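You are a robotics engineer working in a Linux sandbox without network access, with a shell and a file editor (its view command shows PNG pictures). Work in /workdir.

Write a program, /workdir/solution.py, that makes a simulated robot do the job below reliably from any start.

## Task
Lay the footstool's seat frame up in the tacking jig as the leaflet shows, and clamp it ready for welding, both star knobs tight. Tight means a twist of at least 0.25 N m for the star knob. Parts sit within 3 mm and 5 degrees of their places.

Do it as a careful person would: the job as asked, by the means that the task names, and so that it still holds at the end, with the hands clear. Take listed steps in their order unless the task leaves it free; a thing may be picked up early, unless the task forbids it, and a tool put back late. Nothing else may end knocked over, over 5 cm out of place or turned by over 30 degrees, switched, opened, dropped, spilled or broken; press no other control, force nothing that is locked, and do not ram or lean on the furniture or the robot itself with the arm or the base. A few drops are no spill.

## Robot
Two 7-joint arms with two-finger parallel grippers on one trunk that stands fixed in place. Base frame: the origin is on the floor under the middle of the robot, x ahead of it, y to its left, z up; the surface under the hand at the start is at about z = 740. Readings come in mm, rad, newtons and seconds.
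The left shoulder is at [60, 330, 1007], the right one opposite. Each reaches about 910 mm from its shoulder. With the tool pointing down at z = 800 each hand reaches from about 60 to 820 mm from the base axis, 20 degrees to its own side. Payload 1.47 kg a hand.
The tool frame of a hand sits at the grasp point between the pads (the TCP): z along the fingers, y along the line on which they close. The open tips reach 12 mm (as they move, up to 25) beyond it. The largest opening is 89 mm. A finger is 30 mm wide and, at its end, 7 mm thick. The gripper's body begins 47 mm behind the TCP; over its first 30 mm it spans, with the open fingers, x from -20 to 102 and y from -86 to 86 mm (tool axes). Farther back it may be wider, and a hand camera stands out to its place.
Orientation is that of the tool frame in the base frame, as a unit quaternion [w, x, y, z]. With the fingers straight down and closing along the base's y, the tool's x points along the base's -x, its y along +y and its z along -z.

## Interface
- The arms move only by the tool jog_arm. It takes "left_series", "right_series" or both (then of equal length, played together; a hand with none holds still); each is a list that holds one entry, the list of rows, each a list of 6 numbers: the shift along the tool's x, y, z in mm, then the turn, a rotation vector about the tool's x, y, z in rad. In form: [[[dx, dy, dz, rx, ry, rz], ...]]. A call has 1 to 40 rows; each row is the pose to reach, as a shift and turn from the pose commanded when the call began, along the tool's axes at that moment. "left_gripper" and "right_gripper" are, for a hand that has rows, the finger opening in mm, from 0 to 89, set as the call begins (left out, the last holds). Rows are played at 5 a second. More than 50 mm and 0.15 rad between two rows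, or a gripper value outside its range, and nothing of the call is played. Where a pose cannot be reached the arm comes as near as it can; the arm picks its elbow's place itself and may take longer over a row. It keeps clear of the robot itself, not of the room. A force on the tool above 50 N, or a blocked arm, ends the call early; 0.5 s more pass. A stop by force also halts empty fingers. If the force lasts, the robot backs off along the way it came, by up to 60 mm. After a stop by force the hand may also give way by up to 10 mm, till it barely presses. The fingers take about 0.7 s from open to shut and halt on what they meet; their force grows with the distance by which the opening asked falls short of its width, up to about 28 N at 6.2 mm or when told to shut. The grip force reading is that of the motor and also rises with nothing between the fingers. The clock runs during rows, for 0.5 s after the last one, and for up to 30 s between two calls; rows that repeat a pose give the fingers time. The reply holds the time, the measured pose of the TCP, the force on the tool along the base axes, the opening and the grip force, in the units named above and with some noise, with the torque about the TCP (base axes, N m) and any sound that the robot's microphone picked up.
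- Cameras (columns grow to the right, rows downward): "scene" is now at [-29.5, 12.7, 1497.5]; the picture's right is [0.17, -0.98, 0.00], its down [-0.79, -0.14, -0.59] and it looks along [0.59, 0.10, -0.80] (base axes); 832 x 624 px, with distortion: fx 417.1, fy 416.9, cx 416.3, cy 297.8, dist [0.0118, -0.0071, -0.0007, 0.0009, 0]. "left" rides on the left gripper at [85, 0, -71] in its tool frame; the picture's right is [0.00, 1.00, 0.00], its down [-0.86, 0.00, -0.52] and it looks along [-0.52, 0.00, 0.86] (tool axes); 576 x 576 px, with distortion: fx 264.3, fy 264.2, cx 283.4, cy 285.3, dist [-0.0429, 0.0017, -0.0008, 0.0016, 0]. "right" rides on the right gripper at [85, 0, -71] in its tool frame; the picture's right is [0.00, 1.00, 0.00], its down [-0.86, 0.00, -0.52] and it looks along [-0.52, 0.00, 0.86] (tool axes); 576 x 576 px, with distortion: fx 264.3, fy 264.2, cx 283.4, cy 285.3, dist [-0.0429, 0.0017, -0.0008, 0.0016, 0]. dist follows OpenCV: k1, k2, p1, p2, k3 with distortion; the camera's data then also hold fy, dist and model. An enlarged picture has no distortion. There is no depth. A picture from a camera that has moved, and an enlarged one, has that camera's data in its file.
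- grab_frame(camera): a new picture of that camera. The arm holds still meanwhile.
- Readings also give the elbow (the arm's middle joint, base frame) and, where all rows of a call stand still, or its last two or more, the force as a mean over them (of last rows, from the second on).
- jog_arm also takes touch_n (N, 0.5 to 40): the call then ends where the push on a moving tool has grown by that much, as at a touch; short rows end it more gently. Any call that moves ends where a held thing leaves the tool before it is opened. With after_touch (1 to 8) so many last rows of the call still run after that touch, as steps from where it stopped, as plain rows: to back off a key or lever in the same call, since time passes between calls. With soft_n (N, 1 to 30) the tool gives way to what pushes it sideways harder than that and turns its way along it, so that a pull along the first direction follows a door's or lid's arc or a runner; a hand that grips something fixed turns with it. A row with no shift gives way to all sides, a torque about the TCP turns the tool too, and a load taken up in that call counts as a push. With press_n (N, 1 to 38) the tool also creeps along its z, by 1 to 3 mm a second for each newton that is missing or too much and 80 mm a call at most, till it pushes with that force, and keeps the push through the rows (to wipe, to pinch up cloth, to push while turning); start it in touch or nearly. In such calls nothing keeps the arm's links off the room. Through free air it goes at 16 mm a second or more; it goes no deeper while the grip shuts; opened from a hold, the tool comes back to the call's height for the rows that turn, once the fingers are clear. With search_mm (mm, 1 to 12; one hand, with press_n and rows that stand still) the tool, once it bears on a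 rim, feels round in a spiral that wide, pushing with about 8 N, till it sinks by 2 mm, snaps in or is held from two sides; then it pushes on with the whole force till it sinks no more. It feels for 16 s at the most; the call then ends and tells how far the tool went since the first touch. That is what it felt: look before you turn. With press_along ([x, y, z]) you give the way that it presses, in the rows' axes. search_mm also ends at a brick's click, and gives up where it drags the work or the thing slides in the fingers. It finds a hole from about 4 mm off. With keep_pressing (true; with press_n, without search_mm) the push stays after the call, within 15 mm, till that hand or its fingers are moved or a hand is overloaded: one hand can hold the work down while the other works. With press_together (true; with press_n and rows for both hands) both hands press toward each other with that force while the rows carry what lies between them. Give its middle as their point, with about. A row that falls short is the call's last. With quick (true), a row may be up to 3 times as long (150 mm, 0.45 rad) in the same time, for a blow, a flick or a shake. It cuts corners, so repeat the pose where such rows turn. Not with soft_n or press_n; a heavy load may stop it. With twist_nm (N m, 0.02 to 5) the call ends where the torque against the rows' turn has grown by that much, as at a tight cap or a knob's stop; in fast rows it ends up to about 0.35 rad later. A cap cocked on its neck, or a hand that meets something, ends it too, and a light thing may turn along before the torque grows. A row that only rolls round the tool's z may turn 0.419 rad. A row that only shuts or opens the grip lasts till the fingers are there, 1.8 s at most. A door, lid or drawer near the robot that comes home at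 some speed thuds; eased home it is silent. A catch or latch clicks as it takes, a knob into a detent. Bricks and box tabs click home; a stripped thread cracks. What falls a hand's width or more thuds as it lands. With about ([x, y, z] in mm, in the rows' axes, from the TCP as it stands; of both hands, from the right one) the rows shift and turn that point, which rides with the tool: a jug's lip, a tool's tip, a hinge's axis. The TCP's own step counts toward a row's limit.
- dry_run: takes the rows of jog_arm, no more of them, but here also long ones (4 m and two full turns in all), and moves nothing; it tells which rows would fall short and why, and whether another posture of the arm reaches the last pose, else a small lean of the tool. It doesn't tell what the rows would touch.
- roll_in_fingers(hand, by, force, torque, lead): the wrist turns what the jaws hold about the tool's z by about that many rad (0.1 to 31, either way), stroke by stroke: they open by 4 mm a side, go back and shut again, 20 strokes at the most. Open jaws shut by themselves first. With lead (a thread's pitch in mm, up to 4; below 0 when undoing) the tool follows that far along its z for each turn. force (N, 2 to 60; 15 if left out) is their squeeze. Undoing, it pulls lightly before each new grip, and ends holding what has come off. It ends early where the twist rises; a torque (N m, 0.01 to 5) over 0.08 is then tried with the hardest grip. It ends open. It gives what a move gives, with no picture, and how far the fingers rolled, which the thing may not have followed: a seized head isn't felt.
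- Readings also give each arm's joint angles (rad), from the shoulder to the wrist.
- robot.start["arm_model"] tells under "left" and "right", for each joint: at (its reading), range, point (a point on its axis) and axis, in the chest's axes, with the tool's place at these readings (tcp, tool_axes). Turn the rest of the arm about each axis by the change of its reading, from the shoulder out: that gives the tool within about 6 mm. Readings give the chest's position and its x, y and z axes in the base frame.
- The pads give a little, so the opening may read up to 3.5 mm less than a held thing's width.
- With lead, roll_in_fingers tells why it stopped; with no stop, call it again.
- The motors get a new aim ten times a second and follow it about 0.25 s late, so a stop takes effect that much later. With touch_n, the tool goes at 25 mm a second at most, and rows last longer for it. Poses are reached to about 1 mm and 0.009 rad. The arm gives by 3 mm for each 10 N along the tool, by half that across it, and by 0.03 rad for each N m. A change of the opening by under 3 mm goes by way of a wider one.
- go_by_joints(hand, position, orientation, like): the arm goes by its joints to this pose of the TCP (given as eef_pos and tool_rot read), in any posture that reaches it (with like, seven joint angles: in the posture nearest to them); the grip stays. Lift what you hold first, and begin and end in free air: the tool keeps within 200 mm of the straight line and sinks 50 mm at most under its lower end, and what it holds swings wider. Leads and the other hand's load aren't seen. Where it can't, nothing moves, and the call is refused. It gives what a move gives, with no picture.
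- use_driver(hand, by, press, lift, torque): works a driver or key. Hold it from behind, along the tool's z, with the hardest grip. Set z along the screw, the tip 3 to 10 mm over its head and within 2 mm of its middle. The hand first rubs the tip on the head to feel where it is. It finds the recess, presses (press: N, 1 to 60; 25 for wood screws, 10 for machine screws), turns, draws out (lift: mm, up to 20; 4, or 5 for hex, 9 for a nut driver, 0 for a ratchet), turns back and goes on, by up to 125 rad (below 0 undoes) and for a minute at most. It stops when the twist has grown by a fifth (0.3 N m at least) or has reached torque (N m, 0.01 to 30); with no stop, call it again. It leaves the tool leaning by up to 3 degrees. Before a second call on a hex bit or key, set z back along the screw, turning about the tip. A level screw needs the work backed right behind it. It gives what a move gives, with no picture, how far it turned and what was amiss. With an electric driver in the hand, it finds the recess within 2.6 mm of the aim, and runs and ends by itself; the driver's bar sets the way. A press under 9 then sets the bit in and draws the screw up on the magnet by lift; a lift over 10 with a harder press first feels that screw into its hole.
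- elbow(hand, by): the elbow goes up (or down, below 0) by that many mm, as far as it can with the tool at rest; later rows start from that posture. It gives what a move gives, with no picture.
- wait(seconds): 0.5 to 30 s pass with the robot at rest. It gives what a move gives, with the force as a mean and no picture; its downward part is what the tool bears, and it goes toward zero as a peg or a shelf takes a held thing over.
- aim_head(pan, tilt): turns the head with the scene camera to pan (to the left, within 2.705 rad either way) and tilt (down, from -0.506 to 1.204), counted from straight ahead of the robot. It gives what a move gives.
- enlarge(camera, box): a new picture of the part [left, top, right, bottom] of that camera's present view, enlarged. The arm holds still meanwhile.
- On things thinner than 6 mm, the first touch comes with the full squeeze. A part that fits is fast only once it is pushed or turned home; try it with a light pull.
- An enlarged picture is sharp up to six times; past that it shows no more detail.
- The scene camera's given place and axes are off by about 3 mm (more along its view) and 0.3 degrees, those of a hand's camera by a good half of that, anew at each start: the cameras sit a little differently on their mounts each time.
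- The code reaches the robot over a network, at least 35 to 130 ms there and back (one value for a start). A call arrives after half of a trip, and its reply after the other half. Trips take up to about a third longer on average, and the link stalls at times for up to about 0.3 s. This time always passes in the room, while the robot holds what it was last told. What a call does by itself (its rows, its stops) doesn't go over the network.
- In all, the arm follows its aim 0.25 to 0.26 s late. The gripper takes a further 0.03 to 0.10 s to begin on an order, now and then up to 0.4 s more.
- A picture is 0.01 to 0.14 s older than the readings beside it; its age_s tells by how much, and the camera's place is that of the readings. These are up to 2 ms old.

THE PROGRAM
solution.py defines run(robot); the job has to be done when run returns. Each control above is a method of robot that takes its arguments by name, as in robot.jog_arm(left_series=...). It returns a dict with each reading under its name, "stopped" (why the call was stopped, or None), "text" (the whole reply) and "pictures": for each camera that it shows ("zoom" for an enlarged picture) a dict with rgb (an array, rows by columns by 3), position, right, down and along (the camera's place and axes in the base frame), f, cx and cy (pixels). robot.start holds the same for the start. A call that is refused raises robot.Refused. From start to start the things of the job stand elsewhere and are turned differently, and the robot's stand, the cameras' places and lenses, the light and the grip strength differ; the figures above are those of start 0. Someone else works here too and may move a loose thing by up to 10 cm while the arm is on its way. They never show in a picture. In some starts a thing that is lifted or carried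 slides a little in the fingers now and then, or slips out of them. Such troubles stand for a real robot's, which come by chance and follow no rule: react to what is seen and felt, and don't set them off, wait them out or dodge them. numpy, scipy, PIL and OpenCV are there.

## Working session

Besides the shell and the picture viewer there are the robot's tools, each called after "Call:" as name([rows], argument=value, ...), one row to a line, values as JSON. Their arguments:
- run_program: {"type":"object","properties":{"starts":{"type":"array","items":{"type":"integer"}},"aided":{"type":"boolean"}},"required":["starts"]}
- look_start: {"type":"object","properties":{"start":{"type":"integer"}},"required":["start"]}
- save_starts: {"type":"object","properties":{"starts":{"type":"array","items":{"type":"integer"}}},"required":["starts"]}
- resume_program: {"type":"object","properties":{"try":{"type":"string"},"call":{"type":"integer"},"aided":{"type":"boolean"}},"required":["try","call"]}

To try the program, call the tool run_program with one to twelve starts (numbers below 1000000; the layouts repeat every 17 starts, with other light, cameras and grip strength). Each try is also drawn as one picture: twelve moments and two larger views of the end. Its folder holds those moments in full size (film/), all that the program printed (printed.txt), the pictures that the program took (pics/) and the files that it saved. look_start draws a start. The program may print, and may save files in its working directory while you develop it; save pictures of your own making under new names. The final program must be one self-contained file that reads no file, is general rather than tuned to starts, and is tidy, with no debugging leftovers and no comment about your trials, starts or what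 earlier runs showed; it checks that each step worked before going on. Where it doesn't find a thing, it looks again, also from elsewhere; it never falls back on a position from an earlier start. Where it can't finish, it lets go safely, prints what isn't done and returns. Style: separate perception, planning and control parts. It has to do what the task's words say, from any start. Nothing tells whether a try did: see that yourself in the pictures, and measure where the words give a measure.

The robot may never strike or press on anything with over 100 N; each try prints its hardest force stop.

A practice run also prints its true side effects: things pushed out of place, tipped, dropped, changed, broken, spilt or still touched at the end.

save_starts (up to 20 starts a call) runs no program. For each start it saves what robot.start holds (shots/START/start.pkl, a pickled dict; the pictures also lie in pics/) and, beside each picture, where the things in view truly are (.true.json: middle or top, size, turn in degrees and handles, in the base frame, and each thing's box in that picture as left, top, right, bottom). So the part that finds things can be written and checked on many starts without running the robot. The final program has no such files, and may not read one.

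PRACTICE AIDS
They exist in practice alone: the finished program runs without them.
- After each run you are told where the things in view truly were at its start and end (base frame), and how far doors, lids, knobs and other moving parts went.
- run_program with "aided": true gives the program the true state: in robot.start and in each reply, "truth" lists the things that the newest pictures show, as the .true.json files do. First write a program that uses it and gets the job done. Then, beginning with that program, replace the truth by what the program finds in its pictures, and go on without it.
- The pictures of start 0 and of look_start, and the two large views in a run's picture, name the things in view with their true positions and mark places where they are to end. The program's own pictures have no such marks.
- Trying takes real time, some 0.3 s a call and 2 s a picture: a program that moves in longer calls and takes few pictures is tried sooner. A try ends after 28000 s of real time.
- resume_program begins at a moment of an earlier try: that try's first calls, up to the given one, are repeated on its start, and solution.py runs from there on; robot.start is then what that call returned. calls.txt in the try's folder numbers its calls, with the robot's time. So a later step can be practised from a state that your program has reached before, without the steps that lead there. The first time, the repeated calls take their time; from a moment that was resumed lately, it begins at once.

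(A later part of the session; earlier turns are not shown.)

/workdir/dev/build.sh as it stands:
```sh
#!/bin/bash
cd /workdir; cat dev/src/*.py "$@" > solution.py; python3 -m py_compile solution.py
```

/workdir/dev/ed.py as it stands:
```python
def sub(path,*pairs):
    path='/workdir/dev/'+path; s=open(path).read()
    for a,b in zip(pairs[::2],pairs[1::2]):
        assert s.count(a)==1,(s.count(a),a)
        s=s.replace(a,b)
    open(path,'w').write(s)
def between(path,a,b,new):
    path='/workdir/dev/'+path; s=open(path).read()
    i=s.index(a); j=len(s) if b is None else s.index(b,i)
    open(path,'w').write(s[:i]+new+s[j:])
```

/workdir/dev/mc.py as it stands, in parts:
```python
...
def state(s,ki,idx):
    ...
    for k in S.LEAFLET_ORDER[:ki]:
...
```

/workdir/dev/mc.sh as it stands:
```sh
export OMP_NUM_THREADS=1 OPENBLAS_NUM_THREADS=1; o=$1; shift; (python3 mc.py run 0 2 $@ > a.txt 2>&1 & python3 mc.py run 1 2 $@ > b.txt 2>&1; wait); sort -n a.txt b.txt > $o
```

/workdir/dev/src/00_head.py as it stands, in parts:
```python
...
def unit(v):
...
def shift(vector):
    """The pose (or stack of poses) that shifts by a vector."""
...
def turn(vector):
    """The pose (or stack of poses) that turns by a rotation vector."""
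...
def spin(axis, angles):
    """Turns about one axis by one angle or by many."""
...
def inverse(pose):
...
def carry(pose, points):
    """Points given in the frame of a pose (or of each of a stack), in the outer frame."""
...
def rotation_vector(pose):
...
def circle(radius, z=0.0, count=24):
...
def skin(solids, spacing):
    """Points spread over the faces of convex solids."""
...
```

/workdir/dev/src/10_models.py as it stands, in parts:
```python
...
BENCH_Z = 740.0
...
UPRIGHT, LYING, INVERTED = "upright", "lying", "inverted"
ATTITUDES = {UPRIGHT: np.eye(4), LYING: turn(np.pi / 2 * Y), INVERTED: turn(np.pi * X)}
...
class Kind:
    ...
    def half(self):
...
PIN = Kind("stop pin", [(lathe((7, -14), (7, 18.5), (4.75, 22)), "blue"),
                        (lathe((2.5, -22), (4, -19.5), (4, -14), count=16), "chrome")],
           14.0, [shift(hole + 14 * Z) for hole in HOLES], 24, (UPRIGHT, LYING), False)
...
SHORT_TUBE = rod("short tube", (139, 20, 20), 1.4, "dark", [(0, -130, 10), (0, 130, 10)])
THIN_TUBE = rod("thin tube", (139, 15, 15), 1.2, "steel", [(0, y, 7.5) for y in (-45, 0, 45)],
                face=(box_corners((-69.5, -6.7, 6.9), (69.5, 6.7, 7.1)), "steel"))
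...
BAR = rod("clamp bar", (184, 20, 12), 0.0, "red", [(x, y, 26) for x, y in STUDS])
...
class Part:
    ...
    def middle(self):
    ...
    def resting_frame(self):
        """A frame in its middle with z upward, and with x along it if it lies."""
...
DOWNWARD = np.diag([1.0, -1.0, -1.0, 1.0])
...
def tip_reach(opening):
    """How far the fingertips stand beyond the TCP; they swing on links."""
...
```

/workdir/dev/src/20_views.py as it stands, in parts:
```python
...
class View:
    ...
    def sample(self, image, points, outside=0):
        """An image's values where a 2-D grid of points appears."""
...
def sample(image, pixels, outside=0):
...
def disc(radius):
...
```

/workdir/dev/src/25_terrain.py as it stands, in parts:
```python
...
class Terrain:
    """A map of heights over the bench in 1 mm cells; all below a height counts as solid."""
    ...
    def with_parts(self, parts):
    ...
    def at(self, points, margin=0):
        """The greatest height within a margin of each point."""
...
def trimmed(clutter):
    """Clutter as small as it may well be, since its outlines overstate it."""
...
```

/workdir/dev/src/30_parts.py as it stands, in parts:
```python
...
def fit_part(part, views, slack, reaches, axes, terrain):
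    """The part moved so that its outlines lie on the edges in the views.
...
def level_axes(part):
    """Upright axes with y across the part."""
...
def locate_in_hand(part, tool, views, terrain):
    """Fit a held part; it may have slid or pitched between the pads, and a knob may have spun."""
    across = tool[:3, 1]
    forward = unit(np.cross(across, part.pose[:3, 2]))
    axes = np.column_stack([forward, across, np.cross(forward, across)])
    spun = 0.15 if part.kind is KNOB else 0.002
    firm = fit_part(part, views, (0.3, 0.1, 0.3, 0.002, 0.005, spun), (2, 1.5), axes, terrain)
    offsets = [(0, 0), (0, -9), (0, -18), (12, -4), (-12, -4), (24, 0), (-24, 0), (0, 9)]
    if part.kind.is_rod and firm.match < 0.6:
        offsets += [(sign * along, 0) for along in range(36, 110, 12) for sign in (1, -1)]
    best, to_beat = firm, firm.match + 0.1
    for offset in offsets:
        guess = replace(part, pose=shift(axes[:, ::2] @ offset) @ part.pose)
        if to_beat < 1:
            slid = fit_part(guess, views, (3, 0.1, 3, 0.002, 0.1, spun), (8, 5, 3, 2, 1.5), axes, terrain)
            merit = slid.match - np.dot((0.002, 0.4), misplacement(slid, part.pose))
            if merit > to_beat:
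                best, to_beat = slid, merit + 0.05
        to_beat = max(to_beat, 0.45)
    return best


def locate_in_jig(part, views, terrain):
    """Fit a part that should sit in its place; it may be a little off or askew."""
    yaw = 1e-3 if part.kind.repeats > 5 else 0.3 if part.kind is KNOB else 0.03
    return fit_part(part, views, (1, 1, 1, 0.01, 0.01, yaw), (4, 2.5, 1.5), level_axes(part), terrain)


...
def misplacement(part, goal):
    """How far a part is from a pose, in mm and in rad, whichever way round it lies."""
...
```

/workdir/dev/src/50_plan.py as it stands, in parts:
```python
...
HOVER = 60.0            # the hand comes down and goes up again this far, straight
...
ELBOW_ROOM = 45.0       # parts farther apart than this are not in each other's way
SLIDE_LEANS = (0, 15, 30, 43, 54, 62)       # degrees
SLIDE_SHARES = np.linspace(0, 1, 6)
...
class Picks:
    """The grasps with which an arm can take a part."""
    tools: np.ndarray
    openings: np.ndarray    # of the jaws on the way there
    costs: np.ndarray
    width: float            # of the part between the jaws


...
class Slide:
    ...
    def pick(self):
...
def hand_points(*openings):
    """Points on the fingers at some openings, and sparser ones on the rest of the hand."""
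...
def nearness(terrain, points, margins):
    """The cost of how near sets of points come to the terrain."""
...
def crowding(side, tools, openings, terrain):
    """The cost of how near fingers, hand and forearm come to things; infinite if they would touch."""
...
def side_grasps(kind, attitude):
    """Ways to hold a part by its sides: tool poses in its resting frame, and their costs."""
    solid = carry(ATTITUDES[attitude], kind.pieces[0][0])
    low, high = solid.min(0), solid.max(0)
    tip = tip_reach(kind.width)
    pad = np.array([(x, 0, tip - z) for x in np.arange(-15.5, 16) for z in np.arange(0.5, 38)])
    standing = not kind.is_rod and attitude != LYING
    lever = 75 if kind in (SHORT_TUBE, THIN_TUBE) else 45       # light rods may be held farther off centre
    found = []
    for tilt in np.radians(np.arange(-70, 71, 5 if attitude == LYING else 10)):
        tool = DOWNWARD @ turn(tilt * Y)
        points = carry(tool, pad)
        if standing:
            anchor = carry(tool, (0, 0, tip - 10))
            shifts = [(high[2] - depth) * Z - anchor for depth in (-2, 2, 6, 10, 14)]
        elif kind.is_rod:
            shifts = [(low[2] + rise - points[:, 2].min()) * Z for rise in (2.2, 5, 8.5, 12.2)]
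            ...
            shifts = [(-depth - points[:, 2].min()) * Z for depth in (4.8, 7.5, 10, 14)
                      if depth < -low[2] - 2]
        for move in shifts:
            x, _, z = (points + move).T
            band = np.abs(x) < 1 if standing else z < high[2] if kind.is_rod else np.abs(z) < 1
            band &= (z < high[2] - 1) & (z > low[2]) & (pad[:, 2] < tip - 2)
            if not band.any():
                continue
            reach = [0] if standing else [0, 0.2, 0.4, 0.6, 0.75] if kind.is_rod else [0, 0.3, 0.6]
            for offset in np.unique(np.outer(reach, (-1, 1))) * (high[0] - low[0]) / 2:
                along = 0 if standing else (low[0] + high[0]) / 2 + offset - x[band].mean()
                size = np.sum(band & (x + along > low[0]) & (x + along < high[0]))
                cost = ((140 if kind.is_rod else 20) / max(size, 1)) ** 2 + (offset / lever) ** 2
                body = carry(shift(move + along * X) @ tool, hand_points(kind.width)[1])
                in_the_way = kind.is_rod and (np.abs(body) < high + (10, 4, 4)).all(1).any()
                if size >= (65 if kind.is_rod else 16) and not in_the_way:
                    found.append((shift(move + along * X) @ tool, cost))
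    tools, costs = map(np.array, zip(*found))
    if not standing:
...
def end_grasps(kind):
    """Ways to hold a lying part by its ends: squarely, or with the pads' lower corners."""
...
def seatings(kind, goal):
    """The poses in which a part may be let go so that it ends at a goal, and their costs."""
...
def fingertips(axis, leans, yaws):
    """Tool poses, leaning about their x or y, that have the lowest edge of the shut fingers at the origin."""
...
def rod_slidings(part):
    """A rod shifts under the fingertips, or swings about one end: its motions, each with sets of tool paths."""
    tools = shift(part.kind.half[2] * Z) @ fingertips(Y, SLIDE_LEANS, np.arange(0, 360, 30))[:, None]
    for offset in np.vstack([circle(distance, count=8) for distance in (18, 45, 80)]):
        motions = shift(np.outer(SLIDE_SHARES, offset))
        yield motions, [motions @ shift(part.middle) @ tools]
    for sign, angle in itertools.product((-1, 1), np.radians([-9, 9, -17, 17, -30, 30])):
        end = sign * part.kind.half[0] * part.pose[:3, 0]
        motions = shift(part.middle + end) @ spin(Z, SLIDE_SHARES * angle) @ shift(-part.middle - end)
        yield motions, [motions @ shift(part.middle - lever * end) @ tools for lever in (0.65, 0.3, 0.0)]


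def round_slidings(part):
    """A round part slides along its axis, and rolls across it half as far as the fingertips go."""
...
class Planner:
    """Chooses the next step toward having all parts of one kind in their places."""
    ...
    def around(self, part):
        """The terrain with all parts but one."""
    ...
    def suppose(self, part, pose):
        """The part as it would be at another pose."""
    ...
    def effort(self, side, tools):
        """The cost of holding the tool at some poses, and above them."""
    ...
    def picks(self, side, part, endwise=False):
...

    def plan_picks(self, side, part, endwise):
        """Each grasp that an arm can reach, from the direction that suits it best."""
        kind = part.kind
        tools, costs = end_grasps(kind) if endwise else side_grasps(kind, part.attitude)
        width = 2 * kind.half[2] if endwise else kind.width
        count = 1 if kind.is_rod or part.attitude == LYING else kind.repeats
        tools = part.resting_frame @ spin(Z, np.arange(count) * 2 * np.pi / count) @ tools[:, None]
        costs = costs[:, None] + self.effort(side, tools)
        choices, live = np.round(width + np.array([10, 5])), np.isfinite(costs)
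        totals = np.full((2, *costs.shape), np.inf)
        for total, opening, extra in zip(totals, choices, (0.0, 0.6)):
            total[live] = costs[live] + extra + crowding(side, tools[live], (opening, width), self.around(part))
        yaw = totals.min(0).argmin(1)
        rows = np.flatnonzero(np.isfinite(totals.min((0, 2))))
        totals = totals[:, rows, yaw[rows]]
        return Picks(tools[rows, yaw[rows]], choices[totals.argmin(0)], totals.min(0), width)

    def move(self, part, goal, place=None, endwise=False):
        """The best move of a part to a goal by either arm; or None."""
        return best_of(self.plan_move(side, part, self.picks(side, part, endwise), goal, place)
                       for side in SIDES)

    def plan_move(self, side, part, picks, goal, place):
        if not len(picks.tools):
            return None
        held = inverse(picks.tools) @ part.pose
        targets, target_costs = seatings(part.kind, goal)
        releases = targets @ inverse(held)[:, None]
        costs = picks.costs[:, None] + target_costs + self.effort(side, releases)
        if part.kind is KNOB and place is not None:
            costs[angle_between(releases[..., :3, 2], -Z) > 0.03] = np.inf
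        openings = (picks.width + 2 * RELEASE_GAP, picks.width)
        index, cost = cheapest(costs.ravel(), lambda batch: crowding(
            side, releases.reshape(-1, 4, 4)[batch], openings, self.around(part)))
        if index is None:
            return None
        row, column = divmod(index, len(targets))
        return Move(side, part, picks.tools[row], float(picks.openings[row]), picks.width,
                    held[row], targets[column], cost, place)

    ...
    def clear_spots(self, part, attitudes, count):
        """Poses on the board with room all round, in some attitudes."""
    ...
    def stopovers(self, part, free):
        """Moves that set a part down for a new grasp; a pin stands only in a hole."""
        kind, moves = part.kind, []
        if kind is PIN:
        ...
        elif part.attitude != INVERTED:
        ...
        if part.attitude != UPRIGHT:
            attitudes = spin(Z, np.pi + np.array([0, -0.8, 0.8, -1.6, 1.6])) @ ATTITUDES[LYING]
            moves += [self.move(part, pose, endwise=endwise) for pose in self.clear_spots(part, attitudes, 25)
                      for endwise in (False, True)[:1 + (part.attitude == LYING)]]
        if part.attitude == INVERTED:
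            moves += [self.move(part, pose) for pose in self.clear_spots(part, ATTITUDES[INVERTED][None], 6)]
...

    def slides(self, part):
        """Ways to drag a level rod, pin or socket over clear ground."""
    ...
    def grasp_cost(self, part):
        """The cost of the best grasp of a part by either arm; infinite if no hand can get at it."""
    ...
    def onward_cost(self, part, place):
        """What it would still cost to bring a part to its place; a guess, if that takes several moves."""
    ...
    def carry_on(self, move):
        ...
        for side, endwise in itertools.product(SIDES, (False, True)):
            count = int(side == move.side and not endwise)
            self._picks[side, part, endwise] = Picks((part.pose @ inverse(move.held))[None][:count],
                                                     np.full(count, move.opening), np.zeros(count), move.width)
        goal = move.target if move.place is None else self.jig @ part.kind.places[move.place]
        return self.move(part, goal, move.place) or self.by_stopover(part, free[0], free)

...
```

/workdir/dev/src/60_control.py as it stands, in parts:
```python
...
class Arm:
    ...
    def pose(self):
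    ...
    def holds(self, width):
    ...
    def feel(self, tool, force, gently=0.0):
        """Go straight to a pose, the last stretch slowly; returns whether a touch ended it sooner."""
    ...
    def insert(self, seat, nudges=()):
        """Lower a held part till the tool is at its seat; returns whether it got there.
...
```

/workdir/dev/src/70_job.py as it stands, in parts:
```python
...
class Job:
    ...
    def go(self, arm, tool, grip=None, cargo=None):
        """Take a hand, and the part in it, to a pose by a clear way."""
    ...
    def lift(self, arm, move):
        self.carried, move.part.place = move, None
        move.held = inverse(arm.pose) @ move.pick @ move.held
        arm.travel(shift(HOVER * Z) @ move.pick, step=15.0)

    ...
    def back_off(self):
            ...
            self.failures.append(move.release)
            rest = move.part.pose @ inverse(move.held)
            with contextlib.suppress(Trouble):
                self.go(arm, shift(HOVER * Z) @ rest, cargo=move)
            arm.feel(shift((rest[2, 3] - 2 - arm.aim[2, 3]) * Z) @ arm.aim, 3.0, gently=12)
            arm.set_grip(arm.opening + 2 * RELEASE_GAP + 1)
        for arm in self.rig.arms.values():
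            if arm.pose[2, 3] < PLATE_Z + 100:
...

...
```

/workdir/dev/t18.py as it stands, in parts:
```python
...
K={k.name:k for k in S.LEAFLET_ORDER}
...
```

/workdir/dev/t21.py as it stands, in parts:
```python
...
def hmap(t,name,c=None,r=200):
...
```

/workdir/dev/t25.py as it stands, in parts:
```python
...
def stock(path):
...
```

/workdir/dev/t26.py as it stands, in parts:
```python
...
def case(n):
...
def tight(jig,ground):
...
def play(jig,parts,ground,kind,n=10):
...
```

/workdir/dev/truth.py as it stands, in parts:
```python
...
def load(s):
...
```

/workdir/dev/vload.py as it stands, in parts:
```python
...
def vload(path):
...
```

```bash
cd /workdir/dev; cat > /tmp/t.py <<'EOF'
import sys; sys.path.insert(0,'/workdir/dev')
from vload import *
import glob,pickle
np.set_printoptions(precision=2,suppress=True)
R=[]
for f in sorted(glob.glob('/workdir/runs/017*/v*hand.pkl')):
    d=vload(f); h=S.inverse(d['tool'])@d['guess']; k=K[d['kind']]
    r=S.fit_part(S.Part(k,d['fit']),d['views'],(1,2,1,.002,.005,.002),(4,3,2,1.5),d['tool'],None)
    g=S.inverse(d['tool'])@r.pose
    if r.match>.6: R.append((h[1,3],g[1,3],int(f.split('start')[1][:2]),d['tool'][1,3]))
R=np.array(R); print(np.polyfit(R[:,0],R[:,1],1),R.mean(0),R.std(0),np.std(R[:,1]-R[:,0]))
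print(R[np.abs(R[:,0])>1.1][:,:3].T)
EOF
python3 /tmp/t.py; cat t18.py
```

```text
[0.09 0.  ] [-0.    0.   39.84  7.16] [  0.63   0.32   4.59 104.58] 0.6548916784953298
[[-1.52  1.35 -1.14  1.32 -1.21 -2.14 -1.49 -2.19 -1.2 ]
 [-0.16 -0.49 -0.2   0.11 -0.14 -0.56 -0.43 -0.16  0.01]
 [35.   35.   35.   38.   47.   47.   47.   47.   47.  ]]
from dbg import *
import time,os
ROUTES=os.environ.get('ROUTES')
K={k.name:k for k in S.LEAFLET_ORDER}
def world(s):
    jig,h,bench=pickle.load(open(f'/workdir/data/terr{s}.pkl','rb'))
    parts=[S.Part(K[n],p,m) for n,p,m in pickle.load(open(f'/workdir/data/parts{s}.pkl','rb'))]
    return jig,parts,S.Terrain(S.work_area(jig,1.0),h.astype(np.float32))
lean=lambda t:int(round(np.degrees(S.angle_between(t[:3,2],-S.Z))))
if __name__=='__main__':
  for s in map(int,sys.argv[1:]):
    jig,parts,ground=world(s); t0=time.time(); out=[]
    for kind in S.LEAFLET_ORDER:
        for it in range(12):
            loose=[p for p in parts if p.kind is kind and p.place is None]
            if not loose: break
            m=S.Planner(jig,ground,parts).next_move(kind)
            if m is None:
                out.append(f'**FAIL {kind.name} {[p.middle.round().tolist() for p in loose]}**')
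                free=[i for i in range(len(kind.places)) if i not in [p.place for p in parts if p.kind is kind]]
                for p,i in zip(loose,free): p.pose=jig@kind.places[i]; p.place=i
                break
            nm=kind.name.split()[0 if 'tube' in kind.name else 1]
            if isinstance(m,S.Slide):
                mo=m.path[-1]@S.inverse(m.path[0]); out.append(f'{nm} slide {((mo@m.part.pose)[:2,3]-m.part.middle[:2]).round()} {np.degrees(S.rotation_vector(mo)[2]):.0f}deg {m.side[0]} c{m.cost:.1f} {lean(m.path[0])}'); m.part.pose=mo@m.part.pose; continue
            rel=m.target@S.inverse(m.held)
            if m.cost>4 or m.place is None: out.append(f"{nm}{'L' if m.part.attitude!='upright' else ''}>{m.place}{'L' if abs(m.target[2,2])<.5 else ''} {m.side[0]} c{m.cost:.1f} {lean(m.pick)}/{lean(rel)}")
            ter=ground.with_parts([p for p in parts if p is not m.part]); up=S.shift(S.HOVER*S.Z)
            for nm2,a,b,o,c in (('in',S.parking_pose(m.side),up@m.pick,m.opening,np.zeros((0,3))),('carry',up@m.pick,up@rel,m.width,S.carry(m.held,S.skin([kind.corners],8.))),('out',up@rel,S.parking_pose(m.side),m.width+5,np.zeros((0,3)))):
                if ROUTES and S.plan_route(m.side,a,b,round(o),c,ter) is None: out.append(f'**NOROUTE {nm} {nm2}**')
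            m.part.pose=m.target if m.place is None else jig@kind.places[m.place]; m.part.place=m.place
    print(s,f'{time.time()-t0:.0f}s',' | '.join(out),flush=True)
```

```bash
cd /workdir/dev; cat > /tmp/e.py <<'EOF'
import sys; sys.path.insert(0,'/workdir/dev')
from ed import *
sub('src/70_job.py','''        move.held = inverse(arm.pose) @ move.pick @ move.held
''','''        error = inverse(arm.pose) @ move.pick      # the jaws take out what lies across them
        move.held = shift(error[:3, 3] * (X + Z)) @ turn(rotation_vector(error) * Y) @ move.held
''',
'''            rest = move.part.pose @ inverse(move.held)
            with contextlib.suppress(Trouble):
                self.go(arm, shift(HOVER * Z) @ rest, cargo=move)
            arm.feel(shift((rest[2, 3] - 2 - arm.aim[2, 3]) * Z) @ arm.aim, 3.0, gently=12)
''','''            with contextlib.suppress(Trouble):
                self.go(arm, shift(HOVER * Z) @ move.pick, cargo=move)
            with contextlib.suppress(Trouble):
                arm.feel(shift((move.pick[2, 3] - 2 - arm.aim[2, 3]) * Z) @ arm.aim, 3.0, gently=12)
''')
sub('src/50_plan.py','''    lever = 75 if kind in (SHORT_TUBE, THIN_TUBE) else 45       # light rods may be held farther off centre
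''','''    lever = 75 if kind in (SHORT_TUBE, THIN_TUBE) else 45       # heavy rods droop if held far off centre
    reach = ([0] if standing else np.array([0, 0.15, 0.3]) * (high - low)[0] if not kind.is_rod
             else [0, 14, 28, 42] if kind is BAR else [0, 14, 28, 42, 54])
''','''            reach = [0] if standing else [0, 0.2, 0.4, 0.6, 0.75] if kind.is_rod else [0, 0.3, 0.6]
            for offset in np.unique(np.outer(reach, (-1, 1))) * (high[0] - low[0]) / 2:
''','''            for offset in np.unique(np.outer(reach, (-1, 1))):
''',
'''    for sign, angle in itertools.product((-1, 1), np.radians([-9, 9, -17, 17, -30, 30])):
        end = sign * part.kind.half[0] * part.pose[:3, 0]
        motions = shift(part.middle + end) @ spin(Z, SLIDE_SHARES * angle) @ shift(-part.middle - end)
        yield motions, [motions @ shift(part.middle - lever * end) @ tools for lever in (0.65, 0.3, 0.0)]
''','''    for end in np.outer((-1, 1), part.kind.half[0] * part.pose[:3, 0]):
        for distance in (25, 60):
            motions = shift(np.outer(SLIDE_SHARES * distance, unit(end)))
            yield motions, [motions @ shift(part.middle + lever * end) @ tools for lever in (0.5, 0.85)]
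        for angle in np.radians([-9, 9, -17, 17, -30, 30]):
            motions = shift(part.middle + end) @ spin(Z, SLIDE_SHARES * angle) @ shift(-part.middle - end)
            yield motions, [motions @ shift(part.middle - lever * end) @ tools for lever in (0.65, 0.3, 0.0)]
''','A rod shifts under the fingertips, or swings about one end: its motions, each with sets of tool paths.',
'''A rod shifts under the fingertips, or is drawn along or swung by one end.

    Each way is given as the rod's motions, with sets of tool paths to choose from in turn.
    ''')
between('src/30_parts.py','    offsets = [(0, 0), (0, -9)','def locate_in_jig','''    offsets = [(0, 0), (0, -9), (0, -18), (12, -4), (-12, -4), (24, 0), (-24, 0), (0, 9)]
    slips = [shift(axes[:, ::2] @ offset) for offset in offsets]
    if part.kind.is_rod and firm.match < 0.6:
        pad = carry(tool, (0, 0, tip_reach(part.kind.width) - 8))
        for step in np.outer(np.arange(1, 8), (1, -1)).ravel():
            slips += [shift(forward * (12 * step + 24 * np.sign(step))),
                      shift(pad) @ turn(0.12 * step * across) @ shift(-pad)]
    best, to_beat = firm, firm.match + 0.1
    for slip in slips:
        if to_beat < 1:
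            slid = fit_part(replace(part, pose=slip @ part.pose), views, (3, 0.1, 3, 0.002, 0.1, spun),
                            (8, 5, 3, 2, 1.5), axes, terrain)
            merit = slid.match - np.dot((0.002, 0.4), misplacement(slid, part.pose))
            if merit > to_beat:
                best, to_beat = slid, merit + 0.05
        to_beat = max(to_beat, 0.45)
    return best


''')
sub('t18.py',"mo=m.path[-1]@S.inverse(m.path[0]);","mo=m.target@S.inverse(m.part.pose);")
EOF
python3 /tmp/e.py; bash build.sh; python3 t24.py '/workdir/runs/017_start[34]7/v*hand.pkl'; (time bash all10.sh t18.py) 2>&1 | cut -c1-600
```

```text
017_start37/v087_hand.pkl stop pin 0.36 [0.2 0.1 0.3] [-0.   0.1  0. ] old [0.2 0.1 0.3]
017_start37/v146_hand.pkl long tube 0.92 [-56.6   0.    0.1] [ 0.  -0.2  0. ] old [-18.7  -0.    0.3]
017_start37/v238_hand.pkl short tube 0.84 [ 0.5 -0.  -1.6] [ 0.  -0.4 -0. ] old [ 0.5 -0.  -1.6]
017_start37/v349_hand.pkl leg socket 0.95 [ 2.9 -0.1  0.4] [ 0.  16.1 -0. ] old [ 2.9 -0.1  0.4]
017_start37/v407_hand.pkl long tube 0.81 [-3.9 -0.8  2.8] [-0.2 -0.8 -0.1] old [-3.9 -0.8  2.8]
017_start47/v577_hand.pkl clamp bar 0.96 [-21.5  -0.1   6.4] [ -0.1 -25.5   0. ] old [0.3 0.  0.5]
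46 6 {'stop pin': (0.36, 0.73), 'long tube': (0.81, 0.92), 'short tube': (0.72, 0.83), 'thin tube': (0.71, 0.81), 'leg socket': (0.62, 0.9), 'clamp bar': (0.95, 0.99), 'star knob': (0.61, 0.86)}
0 9s 
1 11s pinL>NoneL l c3.4 5/5 | bar>1 l c5.0 0/0
2 20s socketL>None r c2.4 40/50
3 34s knobL>NoneL r c5.4 10/10 | knobL>None r c2.1 45/45
4 9s thin slide [ -0. -45.] 0deg r c5.0 30 | bar slide [13. 13.] 0deg l c4.7 15
5 13s 
6 12s pinL>NoneL l c4.0 15/15
7 8s 
8 34s pinL>NoneL l c6.6 15/15 | bar slide [-27.   4.] -17deg r c8.6 30 | bar slide [ 41. -25.] -30deg r c7.3 54 | bar slide [-57. -57.] 0deg r c5.2 43 | knobL>NoneL l c5.3 15/15 | knobL>None r c2.2 45/45
9 11s thin>None r c3.4 0/0 | knob>None r c1.0 20/20 | knob>None l c1.9 0/0
10 23s long>1 r c5.6 30/31 | knobL>NoneL l c5.1 5/5 | knobL>None l c2.2 45/45 | knob>None r c2.2 30/30
11 26s knobL>NoneL l c5.2 5/5 | knobL>None l c2.1 45/45
12 10s long>1 r c4.6 20/21 | socketL>2 r c4.7 55/35
13 18s long>1 r c4.8 40/40 | thin slide [  0. -11.] 9deg r c4.2 0 | bar slide [-24.  13.] -17deg r c20.5 43 | bar slide [ 19. -19.] -17deg r c18.7 43 | bar>None r c9.5 60/60
14 13s pinL>NoneL l c2.8 10/10 | pinL>NoneL l c7.9 25/25
15 9s 
16 11s pinL>NoneL l c4.2 15/15

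real	2m31.288s
user	4m27.680s
sys	0m3.505s
```

```bash
cd /workdir/dev; cat > /tmp/e.py <<'EOF'
import sys; sys.path.insert(0,'/workdir/dev')
from ed import *
sub('src/50_plan.py','''            attitudes = spin(Z, np.pi + np.array([0, -0.8, 0.8, -1.6, 1.6])) @ ATTITUDES[LYING]
            moves += [self.move(part, pose, endwise=endwise) for pose in self.clear_spots(part, attitudes, 25)
                      for endwise in (False, True)[:1 + (part.attitude == LYING)]]
''','''            turned = spin(Z, np.pi + np.array([0, -0.8, 0.8, -1.6, 1.6])) @ ATTITUDES[LYING]
            unturned = level_axes(part) @ ATTITUDES[LYING][None]
            moves += [self.move(part, pose, endwise=endwise)
                      for pose in self.clear_spots(part, turned, 25) + self.clear_spots(part, unturned, 4)
                      for endwise in (False, True)[:1 + (part.attitude == LYING)]]
''')
EOF
python3 /tmp/e.py; bash build.sh; cat > /tmp/t.py <<'EOF'
import sys; sys.path.insert(0,'/workdir/dev')
from t26 import *
jig,parts,ground=case(48); p=[p for p in parts if p.kind is S.PIN and p.place is None][0]
p.pose=S.shift((*p.middle[:2],747))@S.level_axes(p)@S.ATTITUDES['lying']
play(jig,parts,ground,S.PIN)
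cases=pickle.load(open('/workdir/data/mc.pkl','rb'))
s,ki,idx,mode,pose=cases[706]; jig,parts,ground,p=state(s,ki,idx); p.pose=pose
play(jig,parts,ground,S.PIN)
EOF
python3 /tmp/t.py;  bash mc.sh mc3.txt 301 841 978 329 361 518; cat mc3.txt
```

```text
FAIL
full Move long tube [604.7 294.8 760. ] > [609.5 310.  760. ] None left 0.1 0 2s
full Move stop pin [641.5 542.4 747. ] > [490.1  29.7 757. ] None left 6.3 15 3s
full Move stop pin [588.3 420.1 772. ] > [542.3 199.8 780.3] 1 left 0.2 0 2s
full Move stop pin [670.2 556.4 762. ] > [542.8 -20.2 780.3] 0 left 0.3 10 1s
full Move stop pin [490.1  29.7 757. ] > [737.3 200.3 780.3] 3 left 3.0 35 1s
full Slide long tube [609.5 310.  760. ] > [622.3 322.7 760. ] None left 1.0 0 2s
full Move stop pin [742.5 270.5 757.5] > [470.2   9.7 757. ] None left 4.9 15 2s
full Move stop pin [470.2   9.7 757. ] > [737.7 -19.7 780.3] 2 right 3.3 35 0s
done
301 FAIL 8 stop_pin move lying 811 348 747 T 6s
329 FAIL 8 clamp_bar move upright 955 -246 746 T 1s
361 FAIL 9 leg_socket move upright 919 -447 761 T 1s
518 FAIL 13 clamp_bar move upright 968 -403 746 T 1s
841 FAIL 8 stop_pin move lying 842 350 747 T 2s
978 FAIL 8 stop_pin drop lying 792 295 747 T 2s
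```

```bash
cd /workdir/dev; cat > /tmp/t.py <<'EOF'
import sys; sys.path.insert(0,'/workdir/dev')
from t25 import *
jig,parts,ground,V=stock('/workdir/runs/017_start48/v285_stock.pkl')
G=[cv2.GaussianBlur(v.rgb.mean(2).astype(np.float32),(0,0),2) for v in V]
y,z=np.meshgrid(np.arange(-150,180,3.),np.arange(755,880,3.))
R=[]
for x0 in np.arange(770,830,4.):
  for t in np.arange(0,1.3,.1):
   for s in np.arange(-.2,.21,.04):
    P=np.dstack([x0+t*(z-740)+s*(y-200),y,z]); I=[(V[i].sample(G[i],P),V[i].sample(V[i].free,P)>0) for i in (0,5,10,11)]
    c=[]
    for a,b in ((0,1),(0,2),(1,2),(2,3),(0,3)):
        m=I[a][1]&I[b][1]
        if m.sum()>200: c.append(np.corrcoef(I[a][0][m],I[b][0][m])[0,1])
    R.append((np.mean(c),x0,t,s,len(c)))
print(np.round(sorted(R)[-4:],2))
EOF
python3 /tmp/t.py
```

```text
[[  1.  790.    0.6   0.    5. ]
 [  1.  802.    0.6   0.1   5. ]
 [  1.  806.    0.5   0.1   5. ]
 [  1.  798.    0.5   0.    5. ]]
```

```bash
cd /workdir/dev; cat > /tmp/e.py <<'EOF'
import sys; sys.path.insert(0,'/workdir/dev')
from ed import *
between('src/25_terrain.py','def trimmed(','def work_area','''def trimmed(clutter):
    """Clutter as small as it may well be: its outlines overstate it, most on the side that faces the cameras."""
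    core, rise = cv2.erode(clutter, disc(4)), 2.5 * np.arange(len(clutter), dtype=np.float32)[:, None]
    return np.minimum(core, np.minimum.accumulate(np.maximum(core - 45, BENCH_Z + 40) - rise) + rise)


''')
EOF
python3 /tmp/e.py; bash build.sh; cat > /tmp/t.py <<'EOF'
import sys; sys.path.insert(0,'/workdir/dev')
from t26 import *
jig,parts,ground=case(48); p=[p for p in parts if p.kind is S.PIN and p.place is None][0]
p.pose=S.shift((*p.middle[:2],747))@S.level_axes(p)@S.ATTITUDES['lying']
play(jig,parts,ground,S.PIN)
print(S.trimmed(ground.heights).dtype)
EOF
python3 /tmp/t.py;  bash mc.sh mc3.txt 301 841 978 893 839 982; cat mc3.txt
```

```text
FAIL
float32
301 FAIL 8 stop_pin move lying 811 348 747 T 8s
839 ok 8 stop_pin move lying 764 581 747 T S16 X6 M3 5s
841 FAIL 8 stop_pin move lying 842 350 747 T 2s
893 ok 14 stop_pin move lying 827 233 747 T S19 X9 M3 7s
978 FAIL 8 stop_pin drop lying 792 295 747 T 2s
982 FAIL 8 stop_pin drop lying 656 589 747 T 5s
```

```bash
cd /workdir/dev; cat > /tmp/t.py <<'EOF'
import sys; sys.path.insert(0,'/workdir/dev')
from t26 import *
cases=pickle.load(open('/workdir/data/mc.pkl','rb')); ims=[]
def show(jig,parts,ground,p):
    g=tight(jig,ground); pl=S.Planner(jig,g,parts)
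    print(p.middle,p.pose[:3,2],'grasp',pl.grasp_cost(p),[(s.target[:2,3]-p.middle[:2],round(s.cost,1),round(pl.onward_cost(pl.suppose(p,s.target),0),1)) for s in pl.slides(p)])
    for motions,ch in list(S.round_slidings(p))[:6]:
        paths=ch[0]; e=pl.effort('left',paths[:,[0,-1]]).mean(1); ok=np.isfinite(e); T=paths[ok][:,0]
        f,h=S.hand_points(0.); ter=pl.around(p)
        sw=S.carry(motions[1:],S.carry(p.pose,S.skin([p.kind.corners],8.)))
        print('  ',motions[-1][:2,3],'sweep',ter.at(sw).max(),'reach',ok.sum(),'hand',np.isfinite(S.nearness(ter,S.carry(T,h),S.HAND_MARGINS)).sum(),'fing',np.isfinite(S.nearness(ter,S.carry(T,f),S.FINGER_MARGINS)).sum(),'all',np.isfinite(S.crowding('left',T,(0.,),ter)).sum())
    ims.append(cv2.resize(hmap(S.Terrain(g.grid,(g.with_parts(parts).heights-740)/3+740),'',p.middle[:2],150),(300,300)))
jig,parts,ground=case(48); p=[p for p in parts if p.kind is S.PIN and p.place is None][0]
p.pose=S.shift((*p.middle[:2],747))@S.level_axes(p)@S.ATTITUDES['lying']
show(jig,parts,ground,p)
for c in (982,301,841,978):
    s,ki,idx,mode,pose=cases[c]; jig,parts,ground,p=state(s,ki,idx); p.pose=pose; show(jig,[q for q in parts if q is p or q.kind is not S.PIN],ground,p)
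cv2.imwrite('/tmp/a.png',np.hstack(ims))
EOF
python3 /tmp/t.py
```

```text
[802.8 240.2 747. ] [0.5 0.9 0. ] grasp inf [(array([-11.6, -22.1]), np.float64(4.9), np.float64(227.3)), (array([ -5.6, -10.6]), np.float64(4.1), np.float64(227.6))]
   [-20.9 -39.9] sweep 740.0 reach 121 hand 12 fing 116 all 11
   [-11.6 -22.1] sweep 740.0 reach 121 hand 12 fing 116 all 11
   [ -5.6 -10.6] sweep 740.0 reach 121 hand 12 fing 116 all 11
   [ 5.6 10.6] sweep 740.0 reach 101 hand 2 fing 98 all 2
   [11.6 22.1] sweep 740.0 reach 92 hand 2 fing 89 all 2
   [20.9 39.9] sweep 740.0 reach 74 hand 2 fing 73 all 2
[655.6 588.5 747. ] [0.7 0.7 0. ] grasp 6.048325206857342 [(array([-17.5, -17.9]), np.float64(3.3), np.float64(165.6)), (array([-8.4, -8.6]), np.float64(3.3), np.float64(16.0)), (array([8.4, 8.6]), np.float64(3.5), np.float64(173.2))]
   [-31.4 -32.2] sweep 777.5965 reach 191 hand 60 fing 154 all 49
   [-17.5 -17.9] sweep 740.0 reach 193 hand 60 fing 156 all 49
   [-8.4 -8.6] sweep 740.0 reach 193 hand 60 fing 156 all 49
   [8.4 8.6] sweep 740.0 reach 178 hand 55 fing 141 all 44
   [17.5 17.9] sweep 793.0 reach 168 hand 55 fing 133 all 44
   [31.4 32.2] sweep 793.0 reach 158 hand 52 fing 123 all 41
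[810.7 348.4 747. ] [0.9 0.3 0. ] grasp 3.9846669959543366 [(array([-11.4,  -3.8]), np.float64(3.3), np.float64(13.1)), (array([11.4,  3.8]), np.float64(3.2), np.float64(196.0)), (array([23.7,  7.9]), np.float64(3.2), np.float64(199.0)), (array([42.7, 14.1]), np.float64(3.3), np.float64(203.6)), (array([ 3.1, -9.5]), np.float64(3.9), np.float64(194.3)), (array([-3.1,  9.5]), np.float64(3.4), np.float64(12.0)), (array([-6.3, 19. ]), np.float64(3.7), np.float64(11.3))]
   [-42.7 -14.1] sweep 750.5 reach 132 hand 31 fing 132 all 31
   [-23.7  -7.9] sweep 750.5 reach 142 hand 36 fing 142 all 36
   [-11.4  -3.8] sweep 740.0 reach 150 hand 42 fing 150 all 42
   [11.4  3.8] sweep 740.0 reach 138 hand 46 fing 138 all 46
   [23.7  7.9] sweep 740.0 reach 115 hand 39 fing 115 all 39
   [42.7 14.1] sweep 740.0 reach 92 hand 35 fing 92 all 35
[842.4 350.1 747. ] [0.2 1.  0. ] grasp inf []
   [ -8.4 -44.2] sweep 840.0 reach 54 hand 0 fing 50 all 0
   [ -4.6 -24.6] sweep 780.0 reach 54 hand 0 fing 50 all 0
   [ -2.2 -11.8] sweep 740.0 reach 54 hand 0 fing 50 all 0
   [ 2.2 11.8] sweep 740.0 reach 54 hand 0 fing 50 all 0
   [ 4.6 24.6] sweep 740.0 reach 54 hand 0 fing 50 all 0
   [ 8.4 44.2] sweep 740.0 reach 51 hand 0 fing 47 all 0
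[791.9 294.8 747. ] [0.6 0.8 0. ] grasp inf [(array([7.7, 9.2]), np.float64(4.0), np.float64(211.7))]
   [-28.8 -34.6] sweep 766.5 reach 122 hand 13 fing 80 all 6
   [-16.  -19.2] sweep 750.5 reach 123 hand 13 fing 80 all 6
   [-7.7 -9.2] sweep 750.3356 reach 127 hand 15 fing 81 all 7
   [7.7 9.2] sweep 740.0 reach 119 hand 16 fing 72 all 7
   [16.  19.2] sweep 740.0 reach 100 hand 16 fing 56 all 7
   [28.8 34.6] sweep 740.0 reach 80 hand 16 fing 46 all 7
```

View /tmp/a.png

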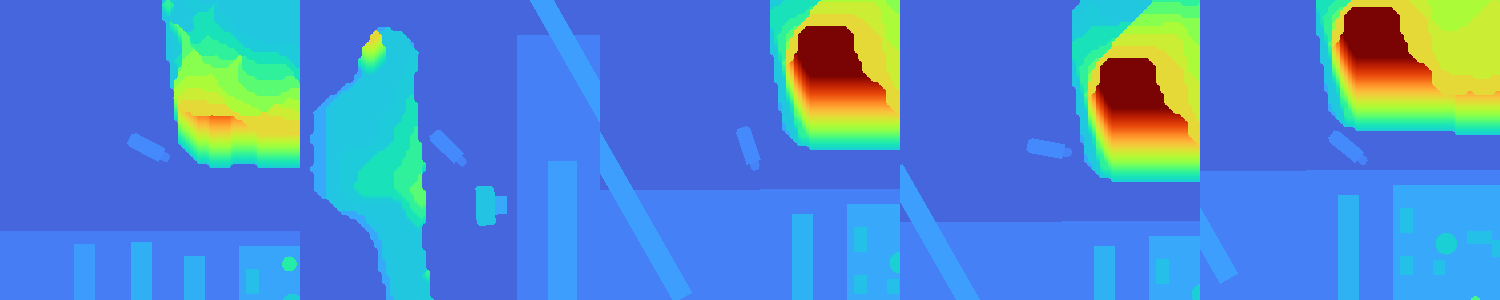

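```bash
cd /workdir/dev; cat > /tmp/t.py <<'EOF'
import sys; sys.path.insert(0,'/workdir/dev')
from t26 import *
cases=pickle.load(open('/workdir/data/mc.pkl','rb')); ims=[]
for c in (982,301):
    s,ki,idx,mode,pose=cases[c]; jig,parts,ground,p=state(s,ki,idx); p.pose=pose
    parts=[q for q in parts if q is p or q.kind is not S.PIN]
    g=tight(jig,ground); pl=S.Planner(jig,g,parts)
    for sd in S.SIDES:
      for e in (False,True):
        k=pl.picks(sd,p,e); print(sd,e,k.costs,[lean(t) for t in k.tools],[t[:3,0] for t in k.tools][:2])
    sp=pl.clear_spots(p,S.level_axes(p)@S.ATTITUDES['lying'][None],4); print([x[:3,3] for x in sp])
    print([(m.cost,m.target[:3,3],pl.onward_cost(pl.suppose(p,m.target),0)) for m in pl.stopovers(p,[])[:5]])
    im=hmap(g.with_parts(parts),'',jig[:2,3],500).copy()
    for x in sp: cv2.circle(im,(int(500-(x[1,3]-jig[1,3])),int(500-(x[0,3]-jig[0,3]))),5,(255,255,255),-1)
    ims.append(im[250:750])
cv2.imwrite('/tmp/a.png',ims[0])
EOF
python3 /tmp/t.py; grep -h "rolled" ../runs/018*/printed.txt
```

```text
left False [6.] [50] [array([0.4, 0.5, 0.8])]
left True [] [] []
right False [] [] []
right True [] [] []
[array([470.1,  29.7, 757. ]), array([629.5, 350. , 757. ]), array([729.5, 350.2, 757. ]), array([ 750.7, -229.7,  757. ])]
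[]
left False [4.] [30] [array([-0.8, -0.3, -0.5])]
left True [] [] []
right False [] [] []
right True [] [] []
[array([470.1,  29.7, 757. ]), array([469.7, 249.7, 757. ]), array([470.4, -70.3, 757. ]), array([649.5, 350.1, 757. ])]
[]
rolled 8 no pose
rolled 8 no pose
```

View /tmp/a.png

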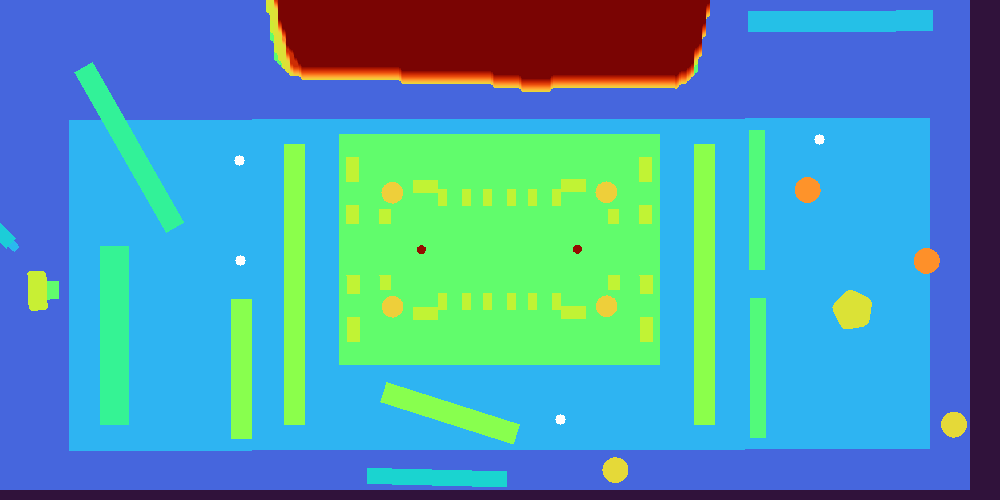

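```bash
cd /workdir/dev; cat > /tmp/e.py <<'EOF'
import sys; sys.path.insert(0,'/workdir/dev')
from ed import *
sub('src/50_plan.py','''    tools: np.ndarray
    openings''','''    tools: np.ndarray
    holds: np.ndarray       # the part's poses in the tool's frame
    openings''',
'''        held = inverse(picks.tools) @ part.pose
        targets, target_costs = seatings(part.kind, goal)
        releases = targets @ inverse(held)[:, None]
''','''        targets, target_costs = seatings(part.kind, goal)
        releases = targets @ inverse(picks.holds)[:, None]
''','held[row], targets[column]','picks.holds[row], targets[column]',
'''            count = int(side == move.side and not endwise)
            self._picks[side, part, endwise] = Picks((part.pose @ inverse(move.held))[None][:count],
                                                     np.full(count, move.opening), np.zeros(count), move.width)
''','''            rows = [0] * (side == move.side and not endwise)
            self._picks[side, part, endwise] = Picks(
                *(np.array([value])[rows] for value in (move.pick, move.held, move.opening, 0.0)), move.width)
''',
'''            turned = spin(Z, np.pi + np.array([0, -0.8, 0.8, -1.6, 1.6])) @ ATTITUDES[LYING]
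            unturned = level_axes(part) @ ATTITUDES[LYING][None]
            moves += [self.move(part, pose, endwise=endwise)
                      for pose in self.clear_spots(part, turned, 25) + self.clear_spots(part, unturned, 4)
                      for endwise in (False, True)[:1 + (part.attitude == LYING)]]
''','''            for yaws, count in (np.pi + np.array([0, -0.8, 0.8, -1.6, 1.6]), 25), (np.arange(9) * 0.7, 120):
                moves += [self.move(part, pose, endwise=endwise)
                          for pose in self.clear_spots(part, spin(Z, yaws) @ ATTITUDES[LYING], count)
                          for endwise in (False, True)[:1 + (part.attitude == LYING)]]
                if any(moves) or np.isinf(self.grasp_cost(part)):
                    break
''',
'SLIDE_LEANS =','''PIN_SKEWS = np.radians([0, -15, 15, -30, 30])       # jaws that shut so far askew swing a lying pin straight
SLIDE_LEANS =''')
between('src/50_plan.py','    def plan_picks(','    def move(self','''    def plan_picks(self, side, part, endwise):
        """Each grasp that an arm can reach, from the direction that suits it best."""
        kind = part.kind
        grasps, costs = end_grasps(kind) if endwise else side_grasps(kind, part.attitude)
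        width = 2 * kind.half[2] if endwise else kind.width
        count = 1 if kind.is_rod or part.attitude == LYING else kind.repeats
        yaws, skews = np.arange(count) * 2 * np.pi / count, np.zeros(count)
        if kind is PIN and part.attitude == LYING and not endwise:
            yaws, skews = PIN_SKEWS, np.abs(PIN_SKEWS)
        tools = part.resting_frame @ spin(Z, yaws) @ grasps[:, None]
        costs = costs[:, None] * (1 + 6 * skews) + 3 * skews + self.effort(side, tools)
        spans = width * np.cos(skews) + 2 * kind.half[2] * np.sin(skews)
        openings = np.round(spans + np.array([[10], [5]]))
        totals = costs[:, None] + np.array([[0.0], [0.6]])
        for opening in np.unique(openings):
            rows, _, columns = live = np.nonzero(np.isfinite(totals) & (openings == opening))
            totals[live] += crowding(side, tools[rows, columns], (opening, width), self.around(part))
        rows = np.flatnonzero(np.isfinite(totals).any((1, 2)))
        gaps, columns = np.unravel_index(totals[rows].reshape(-1, openings.size).argmin(1), openings.shape)
        return Picks(tools[rows, columns], inverse(part.resting_frame @ grasps[rows]) @ part.pose,
                     openings[gaps, columns], totals[rows, gaps, columns], width)

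''')
EOF
python3 /tmp/e.py; bash build.sh; cat > /tmp/t.py <<'EOF'
import sys; sys.path.insert(0,'/workdir/dev')
from t26 import *
jig,parts,ground=case(48); p=[p for p in parts if p.kind is S.PIN and p.place is None][0]
p.pose=S.shift((*p.middle[:2],747))@S.level_axes(p)@S.ATTITUDES['lying']
play(jig,parts,ground,S.PIN)
play(*case(42),S.PIN)
EOF
python3 /tmp/t.py;  bash mc.sh mc3.txt 150 301 306 706 839 841 866 892 893 894 978 982 1008 1016 1040; cat mc3.txt
```

```text
FAIL
full Move stop pin [651. 569. 747.] > [470.1  10.1 757. ] None left 7.4 5 13s
full Move stop pin [470.1  10.1 757. ] > [737.6 -19.8 780.2] 2 right 3.3 35 0s
done
150 ok 4 stop_pin move lying 206 333 747 S20 X9 M3 10s
301 ok 8 stop_pin move lying 811 348 747 T X10 M3 19s
306 ok 8 stop_pin drop lying 643 533 747 S15 X5 M3 17s
706 ok 8 stop_pin drop lying 742 271 758 X*0 T X7 M3 12s
839 ok 8 stop_pin move lying 764 581 747 M7 7s
841 FAIL 8 stop_pin move lying 842 350 747 T 2s
866 ok 11 stop_pin drop lying 511 89 758 X*0 X7 M2 14s
892 ok 14 stop_pin drop lying 377 326 747 S6 M3 5s
893 ok 14 stop_pin move lying 827 233 747 T S19 X8 M2 18s
894 ok 14 stop_pin drop lying 762 168 747 S8 M4 6s
978 FAIL 8 stop_pin drop lying 792 295 747 T 2s
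982 ok 8 stop_pin drop lying 656 589 747 S21 X10 M3 10s
1008 ok 12 stop_pin drop lying 613 433 747 S17 X6 M3 9s
1016 ok 13 stop_pin drop lying 630 349 757 S10 X5 M3 10s
1040 ok 16 stop_pin drop lying 542 593 747 S25 X15 M3 8s
```

```bash
cd /workdir/dev; cat > /tmp/t.py <<'EOF'
import sys; sys.path.insert(0,'/workdir/dev')
from t26 import *
jig,parts,ground=case(48); p=[p for p in parts if p.kind is S.PIN and p.place is None][0]
p.pose=S.shift((*p.middle[:2],747))@S.level_axes(p)@S.ATTITUDES['lying']
g=tight(jig,ground); pl=S.Planner(jig,g,parts); ter=pl.around(p)
for d in (0,-25):
  F=p.resting_frame@S.shift((d,0,0))
  for sk in S.PIN_SKEWS:
    T=F@S.turn(sk*S.Z)@S.side_grasps(S.PIN,'lying')[0]; e=pl.effort('left',T); T=T[np.isfinite(e)]
    f,h=S.hand_points(float(round(14*np.cos(sk)+44*abs(np.sin(sk))+5)),14.)
    H=S.carry(T,h); Fi=S.carry(T,f)
    ch=(H[...,2]-ter.at(H,10)).min(1); cf=(Fi[...,2]-ter.at(Fi,1)).min(1)
    i=np.argmax(np.minimum(ch-3,cf-1)) if len(T) else None
    print(d,round(np.degrees(sk)),len(T),(ch>3).sum(),(cf>1).sum(),i is not None and (lean(T[i]),T[i][:3,0],ch[i].round(),cf[i].round(),H[i][(H[i][:,2]-ter.at(H[i],10)).argmin()]))
print(np.array([[g.at(np.array([[x,y,0.]]))[0] for y in range(240,170,-10)] for x in range(850,765,-10)]).astype(int))
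EOF
python3 /tmp/t.py
```

```text
0 0 64 0 28 (30, array([-0.4, -0.8, -0.5]), np.float64(-109.0), np.float64(-13.0), array([837.9, 181.2, 803.9]))
0 -15 114 0 26 (60, array([0.3, 0.4, 0.9]), np.float64(-91.0), np.float64(-40.0), array([810.7, 154.3, 781.7]))
0 15 0 0 0 False
0 -30 122 0 8 (60, array([0.4, 0.3, 0.9]), np.float64(-50.0), np.float64(-53.0), array([796.7, 174. , 792.5]))
0 30 0 0 0 False
-25 0 78 0 0 (55, array([0.3, 0.5, 0.8]), np.float64(-94.0), np.float64(-59.0), array([822.3, 151.4, 801. ]))
-25 -15 118 0 0 (45, array([0.5, 0.5, 0.7]), np.float64(-64.0), np.float64(-71.0), array([808.1, 162.4, 801. ]))
-25 15 0 0 0 False
-25 -30 126 0 0 (60, array([0.4, 0.3, 0.9]), np.float64(-25.0), np.float64(-73.0), array([679.7, 118.4, 776.9]))
-25 30 0 0 0 False
[[740 740 740 853 865 865 853]
 [740 740 740 865 865 865 865]
 [740 740 740 840 865 887 895]
 [740 740 740 815 840 862 870]
 [740 740 740 790 815 837 845]
 [740 740 740 740 790 812 820]
 [740 740 740 740 740 787 795]
 [740 740 740 740 740 740 740]
 [740 740 740 740 740 740 740]]
```

```bash
cd /workdir/dev; cat > /tmp/e.py <<'EOF'
import sys; sys.path.insert(0,'/workdir/dev')
from ed import *
between('src/50_plan.py','def round_slidings(part):','def plan_route','''def round_slidings(part):
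    """A round part slides along its axis under the fingertips, or rolls across them."""
    frame, radius = part.resting_frame, part.kind.width / 2 * Z
    spots = frame @ shift(np.outer((-7, 3, 13), X))[:, None]
    skews = np.add.outer((0, 180), (-40, -20, 0, 20, 40)).ravel()
    flats = spin(Z, np.radians([[90], [270]])) @ DOWNWARD @ spin(Y, np.radians([-22, -12, 12, 22])) \\
        @ shift(-radius - tip_reach(0.0) * Z)
    across = np.vstack([*flats, shift(radius) @ fingertips(X, (0, 15, 30, 40), (90, 270))])
    aslant = shift(radius) @ np.vstack([fingertips(Y, SLIDE_LEANS, skews), fingertips(X, (15, 30), skews + 90)])
    tools = (spots @ np.vstack([across, aslant])).reshape(-1, 1, 4, 4)
    for distance in (-45, -25, -12, 12, 25, 45):
        motions = shift(np.outer(SLIDE_SHARES * distance, frame[:3, 0]))
        yield motions, [motions @ tools]
    tools = (spots @ across).reshape(-1, 1, 4, 4)
    onward = np.sign(tools[..., :3, 0] @ frame[:3, 1])[..., None] * X
    for distance in (-20, -10, 10, 20):
        motions = shift(np.outer(SLIDE_SHARES * distance, frame[:3, 1]))
        yield motions, [motions @ tools @ shift(onward * distance * (SLIDE_SHARES[:, None] - 0.5))]


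''')
EOF
python3 /tmp/e.py; bash build.sh; cat > /tmp/t.py <<'EOF'
import sys; sys.path.insert(0,'/workdir/dev')
from t26 import *
jig,parts,ground=case(48); p=[p for p in parts if p.kind is S.PIN and p.place is None][0]
p.pose=S.shift((*p.middle[:2],747))@S.level_axes(p)@S.ATTITUDES['lying']
play(jig,parts,ground,S.PIN)
EOF
python3 /tmp/t.py;  bash mc.sh mc3.txt 841 978 301 893; cat mc3.txt
```

```text
tight Slide stop pin [802.8 240.2 747. ] > [823.7 280.1 747. ] None left 16.5 22 10s
full Move stop pin [823.7 280.1 747. ] > [420.1  30.  757. ] None left 6.6 30 3s
full Move stop pin [420.1  30.  757. ] > [ 687.6 -120.   779.9] 2 right 2.5 65 0s
done
301 ok 8 stop_pin move lying 811 348 747 T X10 M3 20s
841 ok 8 stop_pin move lying 842 350 747 T S17 X6 M3 11s
893 ok 14 stop_pin move lying 827 233 747 T S19 X8 M2 18s
978 ok 8 stop_pin drop lying 792 295 747 T S20 X9 M3 14s
```

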